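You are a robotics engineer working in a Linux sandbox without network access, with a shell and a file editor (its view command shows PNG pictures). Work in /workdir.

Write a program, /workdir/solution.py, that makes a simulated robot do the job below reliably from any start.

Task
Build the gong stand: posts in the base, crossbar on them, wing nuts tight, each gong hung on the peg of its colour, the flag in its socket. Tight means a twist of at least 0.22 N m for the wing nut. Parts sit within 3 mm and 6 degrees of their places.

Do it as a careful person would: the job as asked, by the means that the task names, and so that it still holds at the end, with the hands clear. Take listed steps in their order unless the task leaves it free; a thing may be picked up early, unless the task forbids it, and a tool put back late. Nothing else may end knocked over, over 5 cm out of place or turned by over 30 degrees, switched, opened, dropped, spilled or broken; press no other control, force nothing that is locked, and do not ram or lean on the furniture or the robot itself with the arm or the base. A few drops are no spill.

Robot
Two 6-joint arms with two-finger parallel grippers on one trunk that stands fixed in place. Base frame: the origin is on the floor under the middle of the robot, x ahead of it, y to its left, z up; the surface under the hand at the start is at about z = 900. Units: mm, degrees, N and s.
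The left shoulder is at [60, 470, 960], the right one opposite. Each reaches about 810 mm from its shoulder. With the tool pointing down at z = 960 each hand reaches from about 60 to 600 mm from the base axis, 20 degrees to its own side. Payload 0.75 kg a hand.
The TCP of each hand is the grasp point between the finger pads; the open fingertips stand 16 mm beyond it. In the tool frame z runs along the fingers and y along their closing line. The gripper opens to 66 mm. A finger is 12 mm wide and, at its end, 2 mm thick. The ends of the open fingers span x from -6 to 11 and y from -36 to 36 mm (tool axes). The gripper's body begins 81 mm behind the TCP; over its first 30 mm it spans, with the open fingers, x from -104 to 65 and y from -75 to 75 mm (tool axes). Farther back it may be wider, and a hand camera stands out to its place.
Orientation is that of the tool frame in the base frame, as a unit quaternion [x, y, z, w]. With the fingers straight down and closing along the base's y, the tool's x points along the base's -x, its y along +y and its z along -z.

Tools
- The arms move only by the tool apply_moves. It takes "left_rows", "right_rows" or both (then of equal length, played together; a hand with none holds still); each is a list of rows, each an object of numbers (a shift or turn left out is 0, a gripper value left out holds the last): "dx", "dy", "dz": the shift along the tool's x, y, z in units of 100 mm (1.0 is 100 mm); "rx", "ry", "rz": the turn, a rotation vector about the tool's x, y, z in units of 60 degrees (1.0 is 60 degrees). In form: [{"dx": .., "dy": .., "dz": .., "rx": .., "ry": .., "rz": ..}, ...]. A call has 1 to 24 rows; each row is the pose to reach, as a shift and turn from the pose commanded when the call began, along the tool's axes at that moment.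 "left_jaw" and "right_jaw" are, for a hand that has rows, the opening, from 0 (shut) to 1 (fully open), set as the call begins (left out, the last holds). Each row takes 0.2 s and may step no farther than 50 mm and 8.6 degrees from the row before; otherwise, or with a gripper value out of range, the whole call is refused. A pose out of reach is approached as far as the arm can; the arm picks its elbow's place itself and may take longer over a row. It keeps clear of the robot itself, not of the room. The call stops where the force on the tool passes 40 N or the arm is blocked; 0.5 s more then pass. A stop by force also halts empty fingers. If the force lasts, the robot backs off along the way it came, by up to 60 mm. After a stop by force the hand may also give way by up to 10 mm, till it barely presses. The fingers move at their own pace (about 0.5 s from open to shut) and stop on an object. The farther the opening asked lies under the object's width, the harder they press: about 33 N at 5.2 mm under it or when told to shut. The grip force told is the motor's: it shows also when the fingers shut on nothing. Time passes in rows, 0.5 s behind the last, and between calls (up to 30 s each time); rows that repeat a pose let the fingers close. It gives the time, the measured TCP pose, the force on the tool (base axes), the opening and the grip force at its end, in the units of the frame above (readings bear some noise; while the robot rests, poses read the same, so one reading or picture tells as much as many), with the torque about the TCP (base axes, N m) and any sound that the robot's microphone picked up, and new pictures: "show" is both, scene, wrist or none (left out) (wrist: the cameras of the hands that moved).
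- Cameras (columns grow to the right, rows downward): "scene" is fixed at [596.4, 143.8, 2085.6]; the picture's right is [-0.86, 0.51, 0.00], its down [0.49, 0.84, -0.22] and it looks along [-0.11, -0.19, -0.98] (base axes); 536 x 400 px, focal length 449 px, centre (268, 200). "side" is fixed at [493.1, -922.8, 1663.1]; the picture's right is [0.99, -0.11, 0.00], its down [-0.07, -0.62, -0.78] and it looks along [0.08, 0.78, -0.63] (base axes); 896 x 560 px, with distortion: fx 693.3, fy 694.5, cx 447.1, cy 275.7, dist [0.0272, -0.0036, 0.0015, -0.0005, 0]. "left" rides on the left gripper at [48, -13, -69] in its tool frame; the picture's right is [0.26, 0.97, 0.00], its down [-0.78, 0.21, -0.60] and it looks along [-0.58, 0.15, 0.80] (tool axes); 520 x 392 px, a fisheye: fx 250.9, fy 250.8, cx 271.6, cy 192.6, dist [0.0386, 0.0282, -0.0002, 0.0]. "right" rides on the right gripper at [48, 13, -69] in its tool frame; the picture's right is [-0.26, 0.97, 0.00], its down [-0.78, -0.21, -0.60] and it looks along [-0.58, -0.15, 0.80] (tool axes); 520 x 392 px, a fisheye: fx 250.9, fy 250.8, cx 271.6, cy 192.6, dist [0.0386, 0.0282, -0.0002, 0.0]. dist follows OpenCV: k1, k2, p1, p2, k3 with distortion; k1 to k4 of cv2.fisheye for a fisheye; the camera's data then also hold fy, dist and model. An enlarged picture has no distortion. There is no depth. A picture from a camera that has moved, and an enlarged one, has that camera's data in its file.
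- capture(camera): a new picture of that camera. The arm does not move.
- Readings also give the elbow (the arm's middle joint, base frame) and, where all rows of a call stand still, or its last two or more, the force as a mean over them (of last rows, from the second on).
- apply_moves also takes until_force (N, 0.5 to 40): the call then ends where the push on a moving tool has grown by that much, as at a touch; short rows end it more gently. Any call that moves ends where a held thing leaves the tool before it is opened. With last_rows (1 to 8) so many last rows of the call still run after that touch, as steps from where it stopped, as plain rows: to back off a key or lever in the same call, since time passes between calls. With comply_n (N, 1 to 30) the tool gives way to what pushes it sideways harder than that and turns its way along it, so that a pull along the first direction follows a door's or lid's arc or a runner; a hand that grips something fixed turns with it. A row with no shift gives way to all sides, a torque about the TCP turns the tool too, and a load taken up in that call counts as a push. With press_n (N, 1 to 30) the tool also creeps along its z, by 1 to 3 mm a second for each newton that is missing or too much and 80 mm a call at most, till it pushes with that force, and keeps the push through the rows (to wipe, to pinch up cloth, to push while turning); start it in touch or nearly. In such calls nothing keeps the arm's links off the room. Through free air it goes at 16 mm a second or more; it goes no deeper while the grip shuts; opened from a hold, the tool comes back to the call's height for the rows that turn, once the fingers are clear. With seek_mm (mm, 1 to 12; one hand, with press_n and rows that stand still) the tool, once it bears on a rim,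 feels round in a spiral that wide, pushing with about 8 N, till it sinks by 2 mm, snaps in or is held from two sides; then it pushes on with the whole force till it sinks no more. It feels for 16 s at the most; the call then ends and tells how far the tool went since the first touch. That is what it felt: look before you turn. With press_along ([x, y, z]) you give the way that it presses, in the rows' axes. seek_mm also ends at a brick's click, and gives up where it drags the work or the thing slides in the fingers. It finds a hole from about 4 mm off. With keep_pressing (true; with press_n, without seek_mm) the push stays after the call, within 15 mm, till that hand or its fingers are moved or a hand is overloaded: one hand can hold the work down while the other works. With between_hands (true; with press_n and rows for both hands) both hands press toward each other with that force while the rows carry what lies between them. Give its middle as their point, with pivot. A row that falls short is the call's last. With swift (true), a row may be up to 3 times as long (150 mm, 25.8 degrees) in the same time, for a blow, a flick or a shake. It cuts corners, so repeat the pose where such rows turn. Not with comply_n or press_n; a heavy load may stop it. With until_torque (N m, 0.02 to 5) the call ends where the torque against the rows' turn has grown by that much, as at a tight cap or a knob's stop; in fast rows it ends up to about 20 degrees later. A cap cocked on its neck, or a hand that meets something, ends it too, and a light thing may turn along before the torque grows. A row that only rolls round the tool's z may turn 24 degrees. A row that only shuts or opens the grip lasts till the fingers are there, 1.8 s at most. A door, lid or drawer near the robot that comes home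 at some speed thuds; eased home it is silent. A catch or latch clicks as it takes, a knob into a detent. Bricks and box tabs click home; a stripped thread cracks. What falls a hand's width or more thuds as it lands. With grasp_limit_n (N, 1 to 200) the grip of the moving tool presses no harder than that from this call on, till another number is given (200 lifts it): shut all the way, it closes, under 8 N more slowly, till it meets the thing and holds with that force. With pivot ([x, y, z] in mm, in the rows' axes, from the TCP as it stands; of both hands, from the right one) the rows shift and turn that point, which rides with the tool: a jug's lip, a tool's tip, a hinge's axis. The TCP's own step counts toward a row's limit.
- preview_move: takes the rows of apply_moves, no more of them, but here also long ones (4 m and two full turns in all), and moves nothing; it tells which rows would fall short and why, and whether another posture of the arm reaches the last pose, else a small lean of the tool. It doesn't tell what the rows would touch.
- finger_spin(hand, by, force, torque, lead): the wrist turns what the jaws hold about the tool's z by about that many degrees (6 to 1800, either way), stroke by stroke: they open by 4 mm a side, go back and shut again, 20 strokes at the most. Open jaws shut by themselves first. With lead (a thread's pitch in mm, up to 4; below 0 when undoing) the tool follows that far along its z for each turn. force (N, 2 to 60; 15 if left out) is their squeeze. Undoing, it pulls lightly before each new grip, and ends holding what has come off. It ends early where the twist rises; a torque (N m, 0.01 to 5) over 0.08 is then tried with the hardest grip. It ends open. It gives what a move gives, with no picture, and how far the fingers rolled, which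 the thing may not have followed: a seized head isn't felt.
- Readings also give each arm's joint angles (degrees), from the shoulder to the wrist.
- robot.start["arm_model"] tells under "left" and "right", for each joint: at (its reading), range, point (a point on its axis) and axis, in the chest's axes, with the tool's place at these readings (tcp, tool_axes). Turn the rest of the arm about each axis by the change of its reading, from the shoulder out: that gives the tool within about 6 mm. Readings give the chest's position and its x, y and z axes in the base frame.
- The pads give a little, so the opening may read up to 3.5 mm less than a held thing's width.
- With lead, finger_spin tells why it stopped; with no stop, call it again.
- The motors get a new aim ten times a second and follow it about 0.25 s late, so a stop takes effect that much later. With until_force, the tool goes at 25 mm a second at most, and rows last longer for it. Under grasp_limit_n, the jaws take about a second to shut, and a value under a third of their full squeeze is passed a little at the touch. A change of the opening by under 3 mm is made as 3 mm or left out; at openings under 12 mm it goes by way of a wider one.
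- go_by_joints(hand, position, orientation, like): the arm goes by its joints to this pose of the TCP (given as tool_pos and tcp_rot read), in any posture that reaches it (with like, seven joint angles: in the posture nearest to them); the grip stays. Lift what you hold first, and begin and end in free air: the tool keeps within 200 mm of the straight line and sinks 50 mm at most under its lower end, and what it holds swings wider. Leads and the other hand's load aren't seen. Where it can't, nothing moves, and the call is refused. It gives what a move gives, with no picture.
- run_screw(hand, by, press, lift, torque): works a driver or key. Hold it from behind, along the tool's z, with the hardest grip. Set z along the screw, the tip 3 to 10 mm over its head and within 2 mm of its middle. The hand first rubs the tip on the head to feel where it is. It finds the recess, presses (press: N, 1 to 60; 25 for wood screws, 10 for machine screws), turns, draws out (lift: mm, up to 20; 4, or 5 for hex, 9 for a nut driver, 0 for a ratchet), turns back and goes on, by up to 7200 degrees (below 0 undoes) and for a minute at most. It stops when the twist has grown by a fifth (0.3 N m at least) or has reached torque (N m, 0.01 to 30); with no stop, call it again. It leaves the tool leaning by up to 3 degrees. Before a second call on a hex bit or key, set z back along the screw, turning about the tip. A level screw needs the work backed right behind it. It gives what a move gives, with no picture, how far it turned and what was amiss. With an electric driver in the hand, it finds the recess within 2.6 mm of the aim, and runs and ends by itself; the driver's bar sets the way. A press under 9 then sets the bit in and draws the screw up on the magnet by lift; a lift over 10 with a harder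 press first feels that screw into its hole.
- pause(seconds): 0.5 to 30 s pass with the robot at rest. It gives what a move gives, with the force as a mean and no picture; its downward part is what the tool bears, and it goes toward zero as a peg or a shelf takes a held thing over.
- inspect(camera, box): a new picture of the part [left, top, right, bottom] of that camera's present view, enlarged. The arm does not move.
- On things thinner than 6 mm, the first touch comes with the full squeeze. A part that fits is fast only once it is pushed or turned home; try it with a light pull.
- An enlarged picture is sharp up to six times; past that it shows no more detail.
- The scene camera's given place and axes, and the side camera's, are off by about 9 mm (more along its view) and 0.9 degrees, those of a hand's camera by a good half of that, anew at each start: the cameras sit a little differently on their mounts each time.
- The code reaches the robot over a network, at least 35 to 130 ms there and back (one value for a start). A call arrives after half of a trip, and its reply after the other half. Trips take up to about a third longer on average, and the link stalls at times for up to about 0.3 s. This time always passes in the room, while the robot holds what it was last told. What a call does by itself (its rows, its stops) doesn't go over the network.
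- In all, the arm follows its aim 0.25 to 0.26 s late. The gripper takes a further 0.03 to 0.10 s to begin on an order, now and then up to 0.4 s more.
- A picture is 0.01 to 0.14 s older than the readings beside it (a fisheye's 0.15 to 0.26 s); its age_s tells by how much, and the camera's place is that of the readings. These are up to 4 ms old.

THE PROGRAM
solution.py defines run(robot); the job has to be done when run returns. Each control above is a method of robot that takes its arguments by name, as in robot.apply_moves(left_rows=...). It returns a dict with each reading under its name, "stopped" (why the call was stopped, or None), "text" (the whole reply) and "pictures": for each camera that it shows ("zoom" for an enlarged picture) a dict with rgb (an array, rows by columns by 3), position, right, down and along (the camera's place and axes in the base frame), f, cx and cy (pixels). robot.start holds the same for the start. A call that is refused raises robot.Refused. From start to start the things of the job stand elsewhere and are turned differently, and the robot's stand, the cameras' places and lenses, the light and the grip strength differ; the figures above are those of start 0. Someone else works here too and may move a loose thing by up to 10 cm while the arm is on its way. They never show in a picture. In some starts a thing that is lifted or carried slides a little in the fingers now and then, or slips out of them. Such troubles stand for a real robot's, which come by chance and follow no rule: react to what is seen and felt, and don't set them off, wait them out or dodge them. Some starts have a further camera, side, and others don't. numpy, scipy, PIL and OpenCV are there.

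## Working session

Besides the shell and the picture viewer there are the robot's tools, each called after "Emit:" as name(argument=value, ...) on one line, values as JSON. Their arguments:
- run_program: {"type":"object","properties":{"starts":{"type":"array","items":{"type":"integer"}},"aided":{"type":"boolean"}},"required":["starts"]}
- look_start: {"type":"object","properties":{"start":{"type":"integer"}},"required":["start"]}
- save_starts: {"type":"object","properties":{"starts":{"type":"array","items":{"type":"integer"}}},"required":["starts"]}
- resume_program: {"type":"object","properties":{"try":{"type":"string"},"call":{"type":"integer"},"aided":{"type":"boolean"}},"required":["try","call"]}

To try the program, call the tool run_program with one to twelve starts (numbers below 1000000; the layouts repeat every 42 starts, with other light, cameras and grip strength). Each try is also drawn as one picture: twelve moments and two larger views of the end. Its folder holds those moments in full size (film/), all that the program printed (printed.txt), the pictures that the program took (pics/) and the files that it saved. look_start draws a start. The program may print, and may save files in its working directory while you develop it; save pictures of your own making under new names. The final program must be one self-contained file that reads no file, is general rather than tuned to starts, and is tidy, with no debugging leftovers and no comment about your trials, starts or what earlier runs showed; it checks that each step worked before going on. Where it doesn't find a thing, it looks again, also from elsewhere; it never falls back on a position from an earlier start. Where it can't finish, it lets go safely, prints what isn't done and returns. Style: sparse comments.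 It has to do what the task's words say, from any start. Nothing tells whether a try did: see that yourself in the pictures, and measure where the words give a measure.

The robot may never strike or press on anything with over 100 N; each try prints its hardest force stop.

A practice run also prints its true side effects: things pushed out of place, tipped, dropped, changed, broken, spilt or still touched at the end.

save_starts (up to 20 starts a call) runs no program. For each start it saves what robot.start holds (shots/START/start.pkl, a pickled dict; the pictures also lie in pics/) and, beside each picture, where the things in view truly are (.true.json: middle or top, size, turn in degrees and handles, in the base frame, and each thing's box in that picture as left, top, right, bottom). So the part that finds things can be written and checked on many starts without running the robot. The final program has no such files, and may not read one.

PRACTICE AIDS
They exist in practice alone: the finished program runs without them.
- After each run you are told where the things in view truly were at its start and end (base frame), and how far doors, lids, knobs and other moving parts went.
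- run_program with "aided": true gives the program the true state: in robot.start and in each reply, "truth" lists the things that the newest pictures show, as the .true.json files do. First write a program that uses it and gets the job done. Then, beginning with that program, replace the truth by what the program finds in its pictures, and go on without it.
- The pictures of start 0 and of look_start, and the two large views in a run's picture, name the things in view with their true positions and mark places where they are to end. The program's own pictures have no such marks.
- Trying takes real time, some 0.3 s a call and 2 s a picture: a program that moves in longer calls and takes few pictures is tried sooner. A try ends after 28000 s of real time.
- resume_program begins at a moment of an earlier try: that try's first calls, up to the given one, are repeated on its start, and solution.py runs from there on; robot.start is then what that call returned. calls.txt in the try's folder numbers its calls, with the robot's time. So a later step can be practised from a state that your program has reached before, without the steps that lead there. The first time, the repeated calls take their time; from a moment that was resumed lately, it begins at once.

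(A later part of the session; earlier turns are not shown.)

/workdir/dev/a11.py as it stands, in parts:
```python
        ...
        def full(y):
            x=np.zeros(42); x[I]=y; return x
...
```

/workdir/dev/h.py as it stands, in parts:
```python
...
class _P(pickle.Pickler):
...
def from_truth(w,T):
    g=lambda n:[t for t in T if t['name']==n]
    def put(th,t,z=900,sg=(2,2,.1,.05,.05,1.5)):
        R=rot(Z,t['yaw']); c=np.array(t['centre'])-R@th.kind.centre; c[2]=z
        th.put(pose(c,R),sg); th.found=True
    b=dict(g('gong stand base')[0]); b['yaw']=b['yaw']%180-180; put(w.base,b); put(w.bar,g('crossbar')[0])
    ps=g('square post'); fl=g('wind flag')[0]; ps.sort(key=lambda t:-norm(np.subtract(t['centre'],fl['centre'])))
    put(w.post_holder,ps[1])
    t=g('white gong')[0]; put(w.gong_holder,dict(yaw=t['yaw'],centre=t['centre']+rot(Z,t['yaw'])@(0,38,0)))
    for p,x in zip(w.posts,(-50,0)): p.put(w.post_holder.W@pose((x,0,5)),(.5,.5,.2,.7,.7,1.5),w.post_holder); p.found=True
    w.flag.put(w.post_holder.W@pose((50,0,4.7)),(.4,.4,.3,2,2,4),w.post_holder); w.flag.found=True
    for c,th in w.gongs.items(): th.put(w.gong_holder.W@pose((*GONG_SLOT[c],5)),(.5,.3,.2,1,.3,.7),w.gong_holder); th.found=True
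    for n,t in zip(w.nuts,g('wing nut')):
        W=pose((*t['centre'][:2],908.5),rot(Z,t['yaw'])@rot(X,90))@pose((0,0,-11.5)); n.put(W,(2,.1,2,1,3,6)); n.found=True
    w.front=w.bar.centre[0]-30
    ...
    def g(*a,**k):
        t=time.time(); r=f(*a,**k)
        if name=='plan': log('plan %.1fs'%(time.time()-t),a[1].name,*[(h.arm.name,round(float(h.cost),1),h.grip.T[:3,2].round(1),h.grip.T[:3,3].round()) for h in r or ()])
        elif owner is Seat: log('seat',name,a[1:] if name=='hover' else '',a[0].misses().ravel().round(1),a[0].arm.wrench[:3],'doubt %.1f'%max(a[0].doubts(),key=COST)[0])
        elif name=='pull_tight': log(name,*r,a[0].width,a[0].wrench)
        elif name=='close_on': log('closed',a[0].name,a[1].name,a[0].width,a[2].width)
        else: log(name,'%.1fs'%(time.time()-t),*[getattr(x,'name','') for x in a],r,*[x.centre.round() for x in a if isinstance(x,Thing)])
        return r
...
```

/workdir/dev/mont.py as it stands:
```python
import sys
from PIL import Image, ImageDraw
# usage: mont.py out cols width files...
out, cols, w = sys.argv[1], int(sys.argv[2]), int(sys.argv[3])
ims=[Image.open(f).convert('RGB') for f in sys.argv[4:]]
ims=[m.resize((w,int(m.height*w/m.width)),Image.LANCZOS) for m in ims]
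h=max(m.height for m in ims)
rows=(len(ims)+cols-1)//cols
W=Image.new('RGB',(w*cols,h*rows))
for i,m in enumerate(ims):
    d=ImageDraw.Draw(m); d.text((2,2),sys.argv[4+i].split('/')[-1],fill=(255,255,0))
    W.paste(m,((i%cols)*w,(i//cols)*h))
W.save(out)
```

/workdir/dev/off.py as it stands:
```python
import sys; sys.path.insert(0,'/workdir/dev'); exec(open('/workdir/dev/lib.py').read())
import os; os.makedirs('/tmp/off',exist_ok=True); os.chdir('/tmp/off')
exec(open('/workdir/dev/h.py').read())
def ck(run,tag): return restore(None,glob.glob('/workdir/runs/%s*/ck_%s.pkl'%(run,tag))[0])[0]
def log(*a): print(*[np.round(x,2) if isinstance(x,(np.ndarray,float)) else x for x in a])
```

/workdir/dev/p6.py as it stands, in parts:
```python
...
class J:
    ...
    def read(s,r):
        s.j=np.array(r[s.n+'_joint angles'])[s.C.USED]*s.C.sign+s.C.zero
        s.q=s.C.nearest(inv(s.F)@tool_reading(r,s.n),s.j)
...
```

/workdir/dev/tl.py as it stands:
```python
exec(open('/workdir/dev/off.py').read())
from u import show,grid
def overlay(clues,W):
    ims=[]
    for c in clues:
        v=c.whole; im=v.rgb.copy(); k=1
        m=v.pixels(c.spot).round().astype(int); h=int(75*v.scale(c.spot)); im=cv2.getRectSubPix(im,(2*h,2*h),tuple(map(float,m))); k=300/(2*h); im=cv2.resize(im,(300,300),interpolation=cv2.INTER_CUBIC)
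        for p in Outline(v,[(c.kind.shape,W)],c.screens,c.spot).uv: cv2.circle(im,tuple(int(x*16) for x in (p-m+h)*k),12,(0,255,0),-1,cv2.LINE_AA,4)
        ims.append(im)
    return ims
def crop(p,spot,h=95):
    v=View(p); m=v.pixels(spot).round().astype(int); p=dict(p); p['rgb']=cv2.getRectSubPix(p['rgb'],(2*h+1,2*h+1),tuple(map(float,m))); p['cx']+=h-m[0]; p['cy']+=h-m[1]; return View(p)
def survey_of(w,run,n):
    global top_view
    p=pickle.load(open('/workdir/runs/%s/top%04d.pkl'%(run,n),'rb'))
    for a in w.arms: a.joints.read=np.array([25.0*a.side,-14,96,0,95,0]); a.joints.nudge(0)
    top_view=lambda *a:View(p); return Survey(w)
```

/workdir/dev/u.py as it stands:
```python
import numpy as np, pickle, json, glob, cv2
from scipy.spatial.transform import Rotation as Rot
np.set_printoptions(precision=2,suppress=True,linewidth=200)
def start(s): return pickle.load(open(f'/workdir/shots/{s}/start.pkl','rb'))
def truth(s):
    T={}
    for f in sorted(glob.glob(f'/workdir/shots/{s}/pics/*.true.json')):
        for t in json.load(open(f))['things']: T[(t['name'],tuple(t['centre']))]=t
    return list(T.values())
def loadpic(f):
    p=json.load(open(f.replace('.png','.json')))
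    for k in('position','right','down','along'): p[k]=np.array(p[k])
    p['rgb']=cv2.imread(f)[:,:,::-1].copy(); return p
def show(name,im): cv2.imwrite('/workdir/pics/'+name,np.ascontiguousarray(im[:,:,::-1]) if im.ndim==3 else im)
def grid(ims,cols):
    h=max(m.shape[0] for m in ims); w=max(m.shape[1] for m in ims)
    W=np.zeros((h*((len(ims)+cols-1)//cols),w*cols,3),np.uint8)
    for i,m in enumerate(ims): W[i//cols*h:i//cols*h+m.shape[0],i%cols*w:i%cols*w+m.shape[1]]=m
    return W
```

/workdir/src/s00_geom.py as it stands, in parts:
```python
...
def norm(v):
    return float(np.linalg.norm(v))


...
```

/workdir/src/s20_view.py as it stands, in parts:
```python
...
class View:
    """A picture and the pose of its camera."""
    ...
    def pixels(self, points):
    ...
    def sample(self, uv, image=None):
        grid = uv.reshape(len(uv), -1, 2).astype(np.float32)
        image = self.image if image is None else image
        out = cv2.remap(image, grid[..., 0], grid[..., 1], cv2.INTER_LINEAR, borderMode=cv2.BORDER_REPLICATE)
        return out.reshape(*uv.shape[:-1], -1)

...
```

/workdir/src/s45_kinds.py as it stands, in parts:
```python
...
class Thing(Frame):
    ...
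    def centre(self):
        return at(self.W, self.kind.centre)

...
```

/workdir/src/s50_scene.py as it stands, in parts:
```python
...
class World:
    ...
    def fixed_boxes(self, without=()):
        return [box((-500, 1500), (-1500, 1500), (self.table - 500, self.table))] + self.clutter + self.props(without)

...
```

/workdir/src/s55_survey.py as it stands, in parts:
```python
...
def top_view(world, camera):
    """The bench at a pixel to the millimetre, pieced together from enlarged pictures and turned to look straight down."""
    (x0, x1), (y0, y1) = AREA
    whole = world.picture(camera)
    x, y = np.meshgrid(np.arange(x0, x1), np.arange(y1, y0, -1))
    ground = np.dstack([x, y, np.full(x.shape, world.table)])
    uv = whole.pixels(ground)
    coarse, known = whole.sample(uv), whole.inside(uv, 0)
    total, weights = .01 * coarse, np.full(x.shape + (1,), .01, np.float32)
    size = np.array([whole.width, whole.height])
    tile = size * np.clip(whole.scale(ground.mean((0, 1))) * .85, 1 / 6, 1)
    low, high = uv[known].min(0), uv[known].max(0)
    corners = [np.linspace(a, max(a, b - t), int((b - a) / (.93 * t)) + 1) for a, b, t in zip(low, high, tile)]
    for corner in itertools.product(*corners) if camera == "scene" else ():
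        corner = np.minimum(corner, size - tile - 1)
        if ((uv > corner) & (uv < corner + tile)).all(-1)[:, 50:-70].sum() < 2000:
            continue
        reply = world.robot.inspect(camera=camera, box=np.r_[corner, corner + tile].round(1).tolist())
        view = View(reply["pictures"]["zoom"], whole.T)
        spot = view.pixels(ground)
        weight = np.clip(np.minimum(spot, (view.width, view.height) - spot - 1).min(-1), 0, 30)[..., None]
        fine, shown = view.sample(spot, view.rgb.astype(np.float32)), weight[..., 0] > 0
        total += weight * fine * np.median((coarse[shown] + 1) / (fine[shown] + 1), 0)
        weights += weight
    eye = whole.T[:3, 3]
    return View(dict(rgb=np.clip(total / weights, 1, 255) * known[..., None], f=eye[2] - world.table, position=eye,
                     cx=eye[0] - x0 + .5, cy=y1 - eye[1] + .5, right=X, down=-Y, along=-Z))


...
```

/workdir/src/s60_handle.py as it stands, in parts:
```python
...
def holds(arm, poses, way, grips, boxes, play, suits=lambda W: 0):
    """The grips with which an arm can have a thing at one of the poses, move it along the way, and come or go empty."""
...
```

View /workdir/pics/m.png

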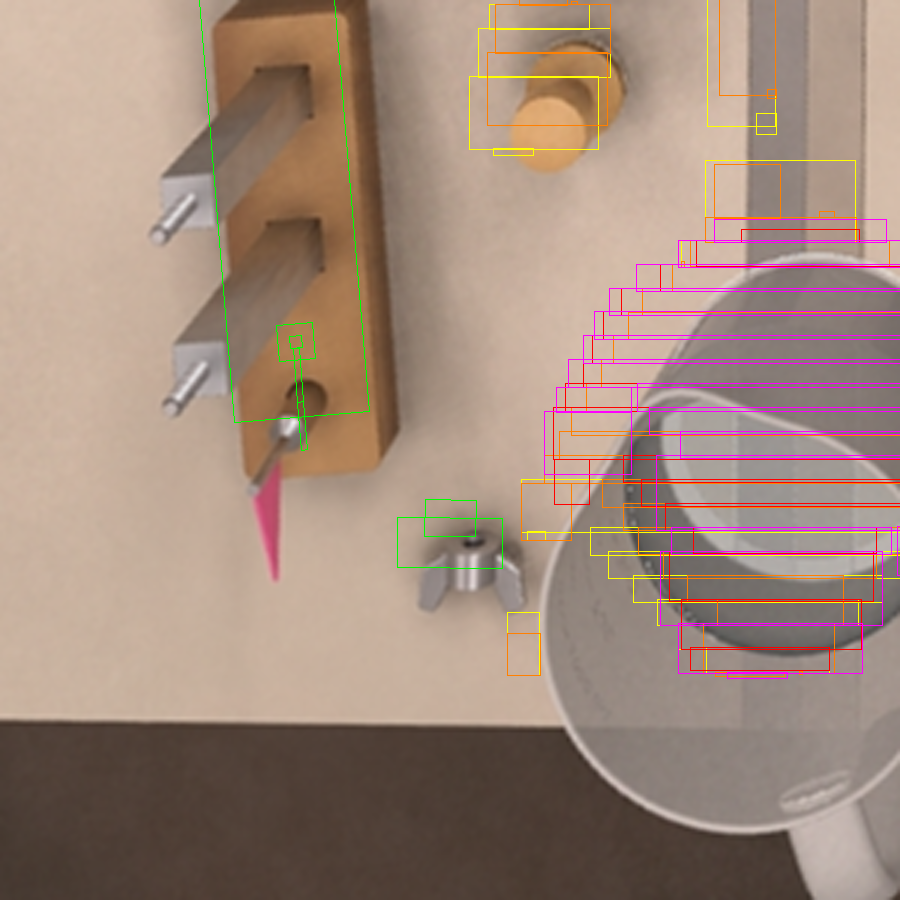

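```bash
cd /workdir/runs; for d in 029_start* 030_start* 031_start*; do grep -H "RAKE\| refind " $d/log.txt | grep -A1 RAKE | grep -v "^--" | cut -c1-120 | sed 's/_start//; s/.log.txt//' ; done | head -70; awk '$1>=459 && $1<=470' 031_start28/moves.txt | cut -d' ' -f1,2,15-20,33; ls 031_start28/f046*
```

```text
0308:[271 503/683] RAKE wing nut [ 480. -297.  908.]
0308:[301 577/758] refind 32.6s  wing nut None [ 474. -317.  909.]
03121:[816 1188/2194] RAKE blue gong [376. -33. 900.]
03121:[851 1258/2266] refind 40.0s  blue gong None [343. -81. 902.]
03122:[510 874/1574] RAKE red gong [381. -34. 902.]
03122:[550 963/1687] refind 63.8s  red gong None [344.  -9. 901.]
03124:[686 1186/2032] RAKE green gong [ 501. -160.  910.]
03124:[722 1257/2125] refind 51.7s  green gong None [ 469. -161.  906.]
03124:[814 1409/2298] RAKE yellow gong [ 465. -180.  901.]
03124:[850 1483/2378] refind 44.6s  yellow gong None [ 423. -169.  902.]
03125:[449 876/1597] RAKE wing nut [ 393. -105.  907.]
03125:[483 952/1696] refind 64.0s  wing nut None [392. -82. 907.]
03125:[483 952/1711] RAKE wing nut [392. -82. 907.]
03125:[516 1024/1798] refind 54.7s  wing nut None [414. -93. 908.]
03125:[553 1085/1917] RAKE wing nut [415. -93. 908.]
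03125:[591 1179/2019] refind 59.7s  wing nut None [399. -57. 908.]
03125:[591 1179/2042] RAKE wing nut [399. -57. 908.]
03127:[284 524/1022] RAKE wing nut [557.  48. 916.]
03127:[284 524/1038] RAKE wing nut [557.  48. 916.]
03127:[505 1110/1882] refind 421.9s  wing nut None [ 361. -419.  909.]
03127:[537 1170/1992] RAKE wing nut [556.  48. 916.]
03127:[537 1170/2007] RAKE wing nut [556.  48. 916.]
03128:[416 777/1494] RAKE wing nut [456. 113. 908.]
03128:[458 881/1638] refind 104.5s  wing nut None [449.  90. 907.]
03128:[458 881/1653] RAKE wing nut [449.  90. 907.]
03128:[458 881/1673] RAKE wing nut [ 480. -408.  908.]
03128:[499 985/1815] refind 84.5s  wing nut None [ 475. -397.  908.]
03128:[499 985/1828] RAKE wing nut [ 475. -397.  908.]
03128:[499 985/1853] RAKE wing nut [ 475. -397.  908.]
03128:[499 985/1884] RAKE wing nut [450.  90. 907.]
03128:[499 985/1909] RAKE wing nut [450.  90. 907.]
459 -1 0.3 -0.3 0.2 0.01 -0.02 0.0 0.0
460 -1 0.9 -1.3 -0.3 0.0 0.02 0.06 0.0
461 -1 -2.0 -0.2 0.6 0.02 0.02 0.01 0.0
463 -1 -1.6 -0.5 -0.2 0.02 0.01 0.05 0.0
464 -1 -1.3 -0.3 -0.9 0.02 -0.01 0.0 0.0
465 -1 0.1 -0.2 -1.1 0.01 0.04 0.0 0.0
466 -1 2.1 -0.7 0.2 0.02 0.03 0.01 0.0
467 -1 2.2 -0.3 -0.2 0.03 0.01 0.03 0.0
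468 -1 1.1 0.0 -0.9 -0.03 -0.02 -0.01 0.0
470 1 1.7 -1.2 0.2 -0.01 0.0 0.03 0.0
031_start28/f0462_right_wing_nut.jpg
```

```bash
cd /workdir/dev; export OMP_NUM_THREADS=1 OPENBLAS_NUM_THREADS=1; cat > /tmp/t.py <<'EOF'
exec(open('/workdir/dev/tl.py').read())
w=ck('031_start28','3'); n=min(w.nuts,key=lambda n:n.centre[1]); print(n.W.round(2))
def cnt(boxes,play):
    hs=[h for a in w.arms for h in holds(a,[n.W],35*Z,n.kind.grips,boxes,play)]
    return len(hs),[(round(h.cost),h.grip.width,(n.W@h.grip.T)[:3,2].round(1).tolist()) for h in hs[:3]]
allb=w.fixed_boxes([n]); cl=w.clutter
for play in (12,6):
  print('play',play)
  print('all',cnt(allb,play))
  print('no flag',cnt(w.fixed_boxes([n,w.flag]),play))
  print('no flag,holder',cnt(w.fixed_boxes([n,w.flag,w.post_holder]),play))
  w.clutter=[b for b in cl if b[1][:2].prod()*4>400]; print('no small',cnt(w.fixed_boxes([n]),play))
  w.clutter=[b for b in cl if b[1][2]<40]; print('no tall',cnt(w.fixed_boxes([n]),play))
  w.clutter=[]; print('no clutter',cnt(w.fixed_boxes([n]),play)); w.clutter=cl
print([(T[:2,3].round().tolist(),(2*h).round().tolist()) for T,h in cl if norm(T[:2,3]-n.centre[:2])<75])
EOF
python3 /tmp/t.py; cat ../src/s25_space.py | sed -n 1,95p; python3 mont.py ../pics/m.png 2 700 ../shots/28/pics/*scene.png ../shots/28/pics/*right.png 2>&1 | tail -1; ls ../shots/28/pics
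```

```text
[[   1.     -0.     -0.01  480.19]
 [  -0.01    0.02   -1.   -396.75]
 [   0.      1.      0.02  908.32]
 [   0.      0.      0.      1.  ]]
play 12
all (0, [])
no flag (3, [(38, 23.0, [0.5, -0.0, -0.9]), (54, 29.0, [0.5, 0.1, -0.9]), (56, 29.0, [0.5, -0.2, -0.9])])
no flag,holder (5, [(38, 23.0, [0.5, -0.0, -0.9]), (54, 29.0, [0.5, 0.1, -0.9]), (55, 29.0, [0.7, -0.2, -0.7])])
no small (1, [(21, 35, [0.0, 0.7, -0.7])])
no tall (1, [(54, 29.0, [0.2, -0.1, -1.0])])
no clutter (33, [(5, 35, [0.0, -0.0, -1.0]), (5, 35, [0.0, -0.0, -1.0]), (6, 35, [0.0, 0.2, -1.0])])
play 6
all (0, [])
no flag (4, [(38, 23.0, [0.5, -0.0, -0.9]), (54, 29.0, [0.5, 0.1, -0.9]), (56, 29.0, [0.5, -0.2, -0.9])])
no flag,holder (6, [(38, 23.0, [0.5, -0.0, -0.9]), (54, 29.0, [0.5, 0.1, -0.9]), (55, 29.0, [0.7, -0.2, -0.7])])
no small (3, [(21, 35, [0.0, 0.7, -0.7]), (35, 35, [0.2, 0.2, -0.9]), (37, 35, [0.2, 0.2, -0.9])])
no tall (5, [(54, 29.0, [0.2, -0.1, -1.0]), (58, 23.0, [-0.0, -0.3, -0.9]), (61, 23.0, [0.3, 0.3, -0.9])])
no clutter (52, [(6, 35, [0.0, 0.2, -1.0]), (7, 35, [0.0, 0.5, -0.9]), (7, 35, [0.0, 0.7, -0.7])])
[([509.0, -409.0], [6.0, 3.0, 25.0]), ([505.0, -445.0], [11.0, 21.0, 25.0]), ([512.0, -401.0], [17.0, 19.0, 62.0]), ([505.0, -448.0], [11.0, 14.0, 62.0]), ([521.0, -391.0], [12.0, 15.0, 110.0]), ([528.0, -363.0], [25.0, 8.0, 170.0]), ([526.0, -378.0], [29.0, 21.0, 170.0])]
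# ---------------------------------------------------------------- clearance

def box(x, y, z, T=np.eye(4)):
    low, high = np.array([x, y, z], float).T
    return T @ pose((low + high) / 2), (high - low) / 2


def skin(boxes, step):
    """Points on the faces of boxes."""
    points = []
    for T, half in boxes:
        grid = box_points(*(np.linspace(-h, h, int(np.ceil(2 * h / step)) + 1) for h in half))
        points.append(at(T, grid[(np.abs(grid) > half - 1e-6).any(1)]))
    return np.vstack(points)


def box_distance(local, half):
    out = np.abs(local) - half
    return np.sqrt((np.maximum(out, 0) ** 2).sum(-1)) + np.minimum(out.max(-1), 0)


def placed_boxes(boxes, T):
    return [(T @ B, half) for B, half in boxes]


class Cloud:
    """Surface points, each with the room that it asks for, in bunches that speed up the test against boxes."""

    FAR = 15.0

    def __init__(self, points, radius):
        bunches, todo = [], [np.c_[points, np.broadcast_to(radius, len(points))]]
        while todo:
            p = todo.pop()
            if len(p) <= 24:
                bunches.append(np.resize(p, (24, 4)))
            else:
                todo += np.array_split(p[p[:, np.ptp(p[:, :3], axis=0).argmax()].argsort()], 2)
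        self.bunches = np.array(bunches)
        self.centres = self.bunches[..., :3].mean(1)
        self.bounds = (np.linalg.norm(self.bunches[..., :3] - self.centres[:, None], axis=2)
                       + self.bunches[..., 3]).max(1)

    def gaps(self, poses, boxes):
        """The least gap to the boxes at each pose, up to FAR."""
        poses = np.reshape(poses, (-1, 4, 4))
        gaps = np.full(len(poses), self.FAR)
        if not boxes or not len(poses):
            return gaps
        halves = np.array([half for _, half in boxes])
        local = np.linalg.inv(np.array([T for T, _ in boxes])) @ poses[:, None]
        middle = self.centres.mean(0)
        whole = (np.linalg.norm(self.centres - middle, axis=1) + self.bounds).max()
        m, b = np.nonzero(box_distance(local[..., :3, :3] @ middle + local[..., :3, 3], halves) < whole + self.FAR)
        R, t = local[m, b, :3, :3].swapaxes(1, 2), local[m, b, None, :3, 3]
        k, g = np.nonzero(box_distance(self.centres @ R + t, halves[b, None]) < self.bounds + self.FAR)
        near = box_distance(self.bunches[g, :, :3] @ R[k] + t[k], halves[b[k], None]) - self.bunches[g, :, 3]
        np.minimum.at(gaps, m[k], near.min(1))
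        return gaps


HAND = [box((-30, 32), (-76, 76), (-100, -80)), box((-26, 26), (-28, 28), (-225, -100)),
        box((-23, 23), (-22, 22), (-14, 14), pose((-81, 0, -111), rot(Y, 25))),
        box((-62, -26), (-16, 16), (-140, -108)), box((32, 68), (-26, 26), (-94, -60))]
FOREARM = [box((-35, 35), (-35, 35), (-40, 310))]
FOREARM_CLOUD = Cloud(np.outer(np.arange(-20, 311, 22), Z), 48)
# Rows of z, least and most x, inner and outer y of a finger
FINGER = np.array([(16, -.3, 9.4, 0, 2.6), (-25, -14.8, 17.8, 3.8, 20), (-43, -21, 31, 5, 30),
                   (-60, -27, 35, 6, 33), (-80, -27, 35, 7, 33)])
FINGER_LEVELS = np.array([16, 12.5, 9, 5, 1, -4, -10, -17, -25, -34, -43, -52, -61, -70, -80])


def finger_section(z):
    return [np.interp(-z, -FINGER[:, 0], FINGER[:, k]) for k in range(1, 5)]


def hand_boxes(width):
    boxes = list(HAND)
    for front, back in zip(FINGER_LEVELS[::2], FINGER_LEVELS[2::2]):
        x0, x1, _, outer = finger_section(.3 * front + .7 * back)
        y = width / 2 + np.array([finger_section(front)[2], outer])
        boxes += [box((x0, x1), y, (back, front)), box((x0, x1), -y[::-1], (back, front))]
    return boxes


@functools.lru_cache(None)
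def hand_cloud(width):
    points = [skin(HAND, 13)]
    for z in FINGER_LEVELS:
        x0, x1, inner, outer = finger_section(z)
        for side in (-1, 1):
            points.append(box_points(np.linspace(x0, x1, 4 if z > -20 else 6),
                                     side * (width / 2 + np.linspace(inner, outer, 2 if z > 0 else 3)), [z]))
    points = np.vstack(points)
    return Cloud(points, np.interp(points[:, 2], (-80, -25, 12, 16), (5, 2, 0, -.8)))
000_left.json
000_left.png
000_left.true.json
000_right.json
000_right.png
000_right.true.json
000_scene.json
000_scene.png
000_scene.true.json
000_side.json
000_side.png
000_side.true.json
```

```bash
cd /workdir/dev; export OMP_NUM_THREADS=1 OPENBLAS_NUM_THREADS=1; cat > /tmp/t.py <<'EOF'
exec(open('/workdir/dev/tl.py').read())
ims=[]
for s in range(30):
    T=truth(s); g=lambda n:[t for t in T if t['name']==n]
    ps=g('square post'); fl=g('wind flag')[0]; ps.sort(key=lambda t:-norm(np.subtract(t['centre'],fl['centre'])))
    c=np.array(ps[1]['centre'][:2]); print(s,'holder',c,round(ps[1]['yaw']),'nuts',[(np.array(t['centre'][:2]).astype(int).tolist(),round(t['yaw'])) for t in g('wing nut')])
    v=View(start(s)['pictures']['scene']); x,y=np.meshgrid(np.arange(200,700,2.5),np.arange(50,-560,-2.5)); ims.append(v.sample(v.pixels(np.dstack([x,y,np.full(x.shape,900.)]))).astype(np.uint8))
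show('m.png',grid(ims,8))
EOF
python3 /tmp/t.py
```

```text
0 holder [ 447. -378.] -71 nuts [([362, -395], -79), ([331, -284], 41)]
1 holder [ 445. -358.] -105 nuts [([315, -316], 150), ([340, -406], -143)]
2 holder [ 491. -270.] -85 nuts [([529, -397], 9), ([384, -268], 135)]
3 holder [ 522. -293.] -92 nuts [([488, -415], 19), ([442, -326], 9)]
4 holder [ 540. -224.] -67 nuts [([415, -258], -129), ([434, -126], 23)]
5 holder [ 533. -390.] -85 nuts [([491, -270], 161), ([435, -434], -112)]
6 holder [ 546. -299.] -108 nuts [([450, -384], -131), ([464, -316], -39)]
7 holder [ 552. -296.] -65 nuts [([416, -196], -168), ([392, -102], 74)]
8 holder [ 413. -359.] -88 nuts [([277, -283], -66), ([481, -297], -46)]
9 holder [ 519. -251.] -90 nuts [([584, -315], -88), ([445, -264], 84)]
10 holder [ 377. -365.] -91 nuts [([314, -421], 101), ([323, -310], -101)]
11 holder [ 461. -195.] -84 nuts [([473, -330], -22), ([390, -179], 3)]
12 holder [ 374. -300.] -96 nuts [([288, -226], -85), ([513, -188], 15)]
13 holder [ 391. -401.] -87 nuts [([301, -288], -111), ([464, -303], -116)]
14 holder [ 539. -262.] -80 nuts [([625, -390], 161), ([430, -355], -162)]
15 holder [ 431. -292.] -95 nuts [([302, -38], 90), ([328, -187], -75)]
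16 holder [ 545. -297.] -83 nuts [([357, -161], 84), ([459, -197], -56)]
17 holder [ 533. -364.] -79 nuts [([348, -148], 111), ([406, -408], -29)]
18 holder [ 428. -274.] -75 nuts [([293, -349], -88), ([317, -195], 78)]
19 holder [ 525. -375.] -111 nuts [([408, -422], 128), ([409, -339], -27)]
20 holder [ 403. -311.] -100 nuts [([246, 13], -110), ([305, -351], 27)]
21 holder [ 485. -229.] -104 nuts [([308, -142], -86), ([394, -213], 36)]
22 holder [ 471. -244.] -88 nuts [([383, -224], -54), ([331, -327], 83)]
23 holder [ 503. -226.] -85 nuts [([432, -228], 127), ([398, -328], 162)]
24 holder [ 502. -355.] -101 nuts [([383, -415], -137), ([397, -479], -27)]
25 holder [ 481. -402.] -121 nuts [([543, -270], -102), ([581, -451], -41)]
26 holder [ 490. -343.] -73 nuts [([373, -257], 166), ([379, -363], 109)]
27 holder [ 493. -344.] -83 nuts [([398, -280], -43), ([371, -426], 177)]
28 holder [ 427. -292.] -85 nuts [([276, -253], -121), ([482, -406], -1)]
29 holder [ 535. -342.] -117 nuts [([436, -277], -178), ([426, -367], 26)]
```

View /workdir/pics/m.png

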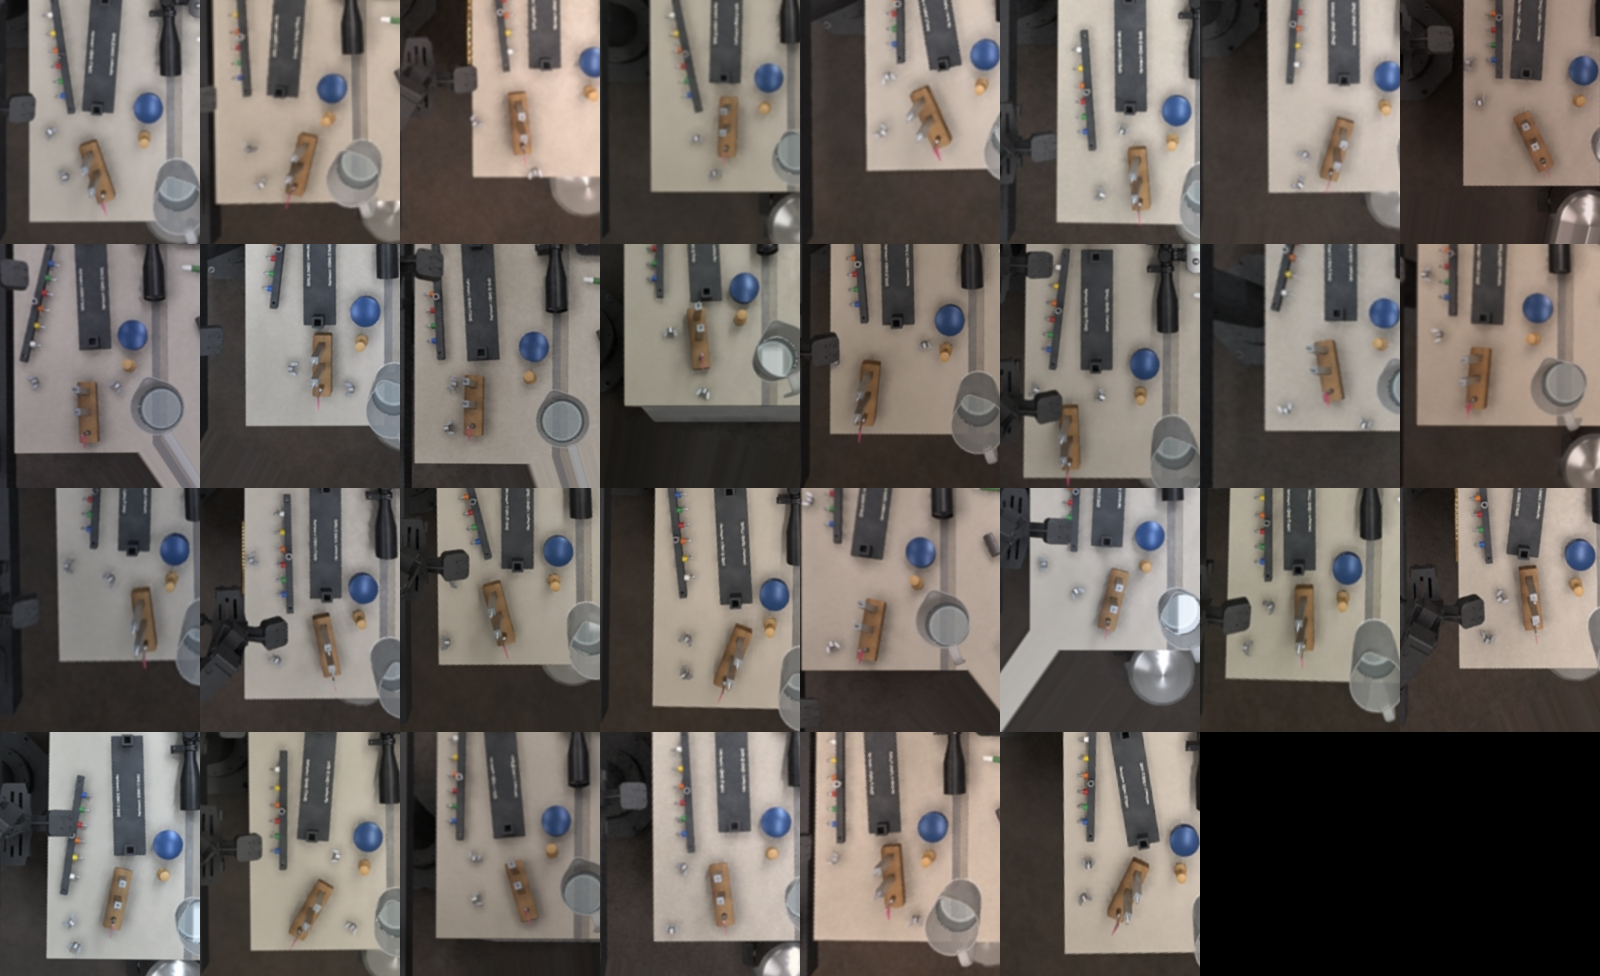

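```bash
cd /workdir/dev; export OMP_NUM_THREADS=1 OPENBLAS_NUM_THREADS=1; grep -n "TROUBLE\|STEP\|RAKE\|plan\|refind\|HUNT\|closed\|put_down" ../runs/031_start25/log.txt | sed -n '/STEP 3/,$p' | cut -c1-200 | head -60; ls ../runs/031_start25/h0*.pkl ../runs/031_start25/ck*
```

```text
311:[362 642/1239] STEP 3 a wing nut on its stud
312:[362 642/1247] plan 8.5s wing nut ('right', 7.6, array([ 0., -1., -0.]), array([ 0., 10., 22.])) ('right', 13.9, array([ 0., -1., -0.]), array([ 0., 10., 22.]))
315:[370 669/1275] closed right wing nut 34.3 35
317:[372 671/1286] plan 5.8s wing nut ('right', 0.0, array([-0., -1.,  0.]), array([ 0., 10., 22.])) ('right', 14.7, array([-0., -1.,  0.]), array([ 0., 10., 22.]))
319:[379 696/1324] TROUBLE Slipped the wing nut slipped from the right hand review<send<_send2<_send4<play<follow<travel<go<enter<start_nut<attempt<attempt 
320:[379 696/1324] STEP 3 a wing nut on its stud
323:[401 726/1373] HUNT 0.23 4s [ 446. -140.  912.] [ 458. -113.  915.] [-1. -0.  0.]
324:[406 740/1391] HUNT -0.05 4s [ 450. -101.  912.] [464. -96. 907.] [-0.9  0.4  0.1]
325:[411 754/1412] HUNT -0.11 6s [453. -62. 912.] [470. -57. 904.] [-1.  0.  0.]
327:[418 777/1442] HUNT 0.00 6s [ 521. -120.  919.] [ 524. -125.  908.] [-0.9 -0.3  0.4]
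328:[423 793/1463] HUNT -0.02 5s [524. -79. 919.] [530. -81. 907.] [-0.9 -0.4  0.1]
329:[428 810/1491] HUNT 0.17 6s [ 645. -318.  909.] [ 668. -335.  917.] [ 0.7  0.3 -0.7]
333:[439 840/1532] HUNT 0.19 5s [498.  -2. 917.] [507.  26. 929.] [ 0.7 -0.1 -0.7]
334:[443 854/1552] HUNT 0.56 4s [ 389. -100.  912.] [ 394. -105.  907.] [ 0.   0.8 -0.5]
341:[449 876/1580] refind 252.9s  wing nut None [ 393. -105.  907.]
342:[449 876/1589] plan 9.2s wing nut
343:[449 876/1597] plan 8.3s wing nut
344:[449 876/1597] RAKE wing nut [ 393. -105.  907.]
346:[458 910/1631] TROUBLE Lost the wing nut is not where it was thought to be rake<rake<bring<fetch<start_nut<attempt<attempt 
347:[458 910/1631] STEP 3 a wing nut on its stud
349:[478 934/1676] HUNT 0.55 4s [392. -79. 912.] [392. -82. 908.] [ 0.  -0.9 -0.5]
356:[483 952/1696] refind 64.0s  wing nut None [392. -82. 907.]
357:[483 952/1703] plan 7.3s wing nut
358:[483 952/1711] plan 7.7s wing nut
359:[483 952/1711] RAKE wing nut [392. -82. 907.]
361:[492 984/1744] TROUBLE Lost the wing nut is not where it was thought to be rake<rake<bring<fetch<start_nut<attempt<attempt 
362:[492 984/1744] STEP 4 a wing nut on its stud
364:[512 1013/1788] HUNT 0.59 3s [427. -92. 912.] [413. -93. 908.] [ 0.   0.9 -0.5]
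371:[516 1024/1798] refind 54.7s  wing nut None [414. -93. 908.]
372:[516 1024/1802] plan 3.2s wing nut ('right', 14.5, array([ 0. , -0.9, -0.5]), array([ 0., 11., 19.])) ('right', 2.8, array([ 0. , -0.9, -0.5]), array([ 0., 11., 19.]))
375:[530 1048/1826] closed right wing nut 34.3 35
377:[532 1050/1833] plan 2.7s wing nut ('right', 0.0, array([-0. , -0.9, -0.5]), array([-0., 11., 18.])) ('right', 2.6, array([-0. , -0.9, -0.5]), array([-0., 11., 18.]))
410:[553 1085/1897] STEP 3 a wing nut on its stud
411:[553 1085/1905] plan 8.8s wing nut
412:[553 1085/1917] plan 12.0s wing nut
413:[553 1085/1917] RAKE wing nut [415. -93. 908.]
415:[563 1128/1959] TROUBLE Lost the wing nut is not where it was thought to be rake<rake<bring<fetch<start_nut<attempt<attempt 
416:[563 1128/1959] STEP 3 a wing nut on its stud
418:[586 1165/2006] HUNT 0.60 4s [401. -56. 912.] [399. -57. 907.] [-0.2 -1.  -0. ]
425:[591 1179/2019] refind 59.7s  wing nut None [399. -57. 908.]
426:[591 1179/2031] plan 11.6s wing nut
427:[591 1179/2042] plan 11.0s wing nut
428:[591 1179/2042] RAKE wing nut [399. -57. 908.]
430:[602 1226/2083] TROUBLE Lost the wing nut is not where it was thought to be rake<rake<bring<fetch<start_nut<attempt<attempt 
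../runs/031_start25/ck_0.pkl
../runs/031_start25/ck_1.pkl
../runs/031_start25/ck_2.pkl
../runs/031_start25/ck_3.pkl
../runs/031_start25/h0111.pkl
../runs/031_start25/h0218.pkl
../runs/031_start25/h0401.pkl
../runs/031_start25/h0406.pkl
../runs/031_start25/h0411.pkl
../runs/031_start25/h0418.pkl
../runs/031_start25/h0423.pkl
../runs/031_start25/h0428.pkl
../runs/031_start25/h0439.pkl
../runs/031_start25/h0443.pkl
../runs/031_start25/h0478.pkl
../runs/031_start25/h0512.pkl
../runs/031_start25/h0586.pkl
```

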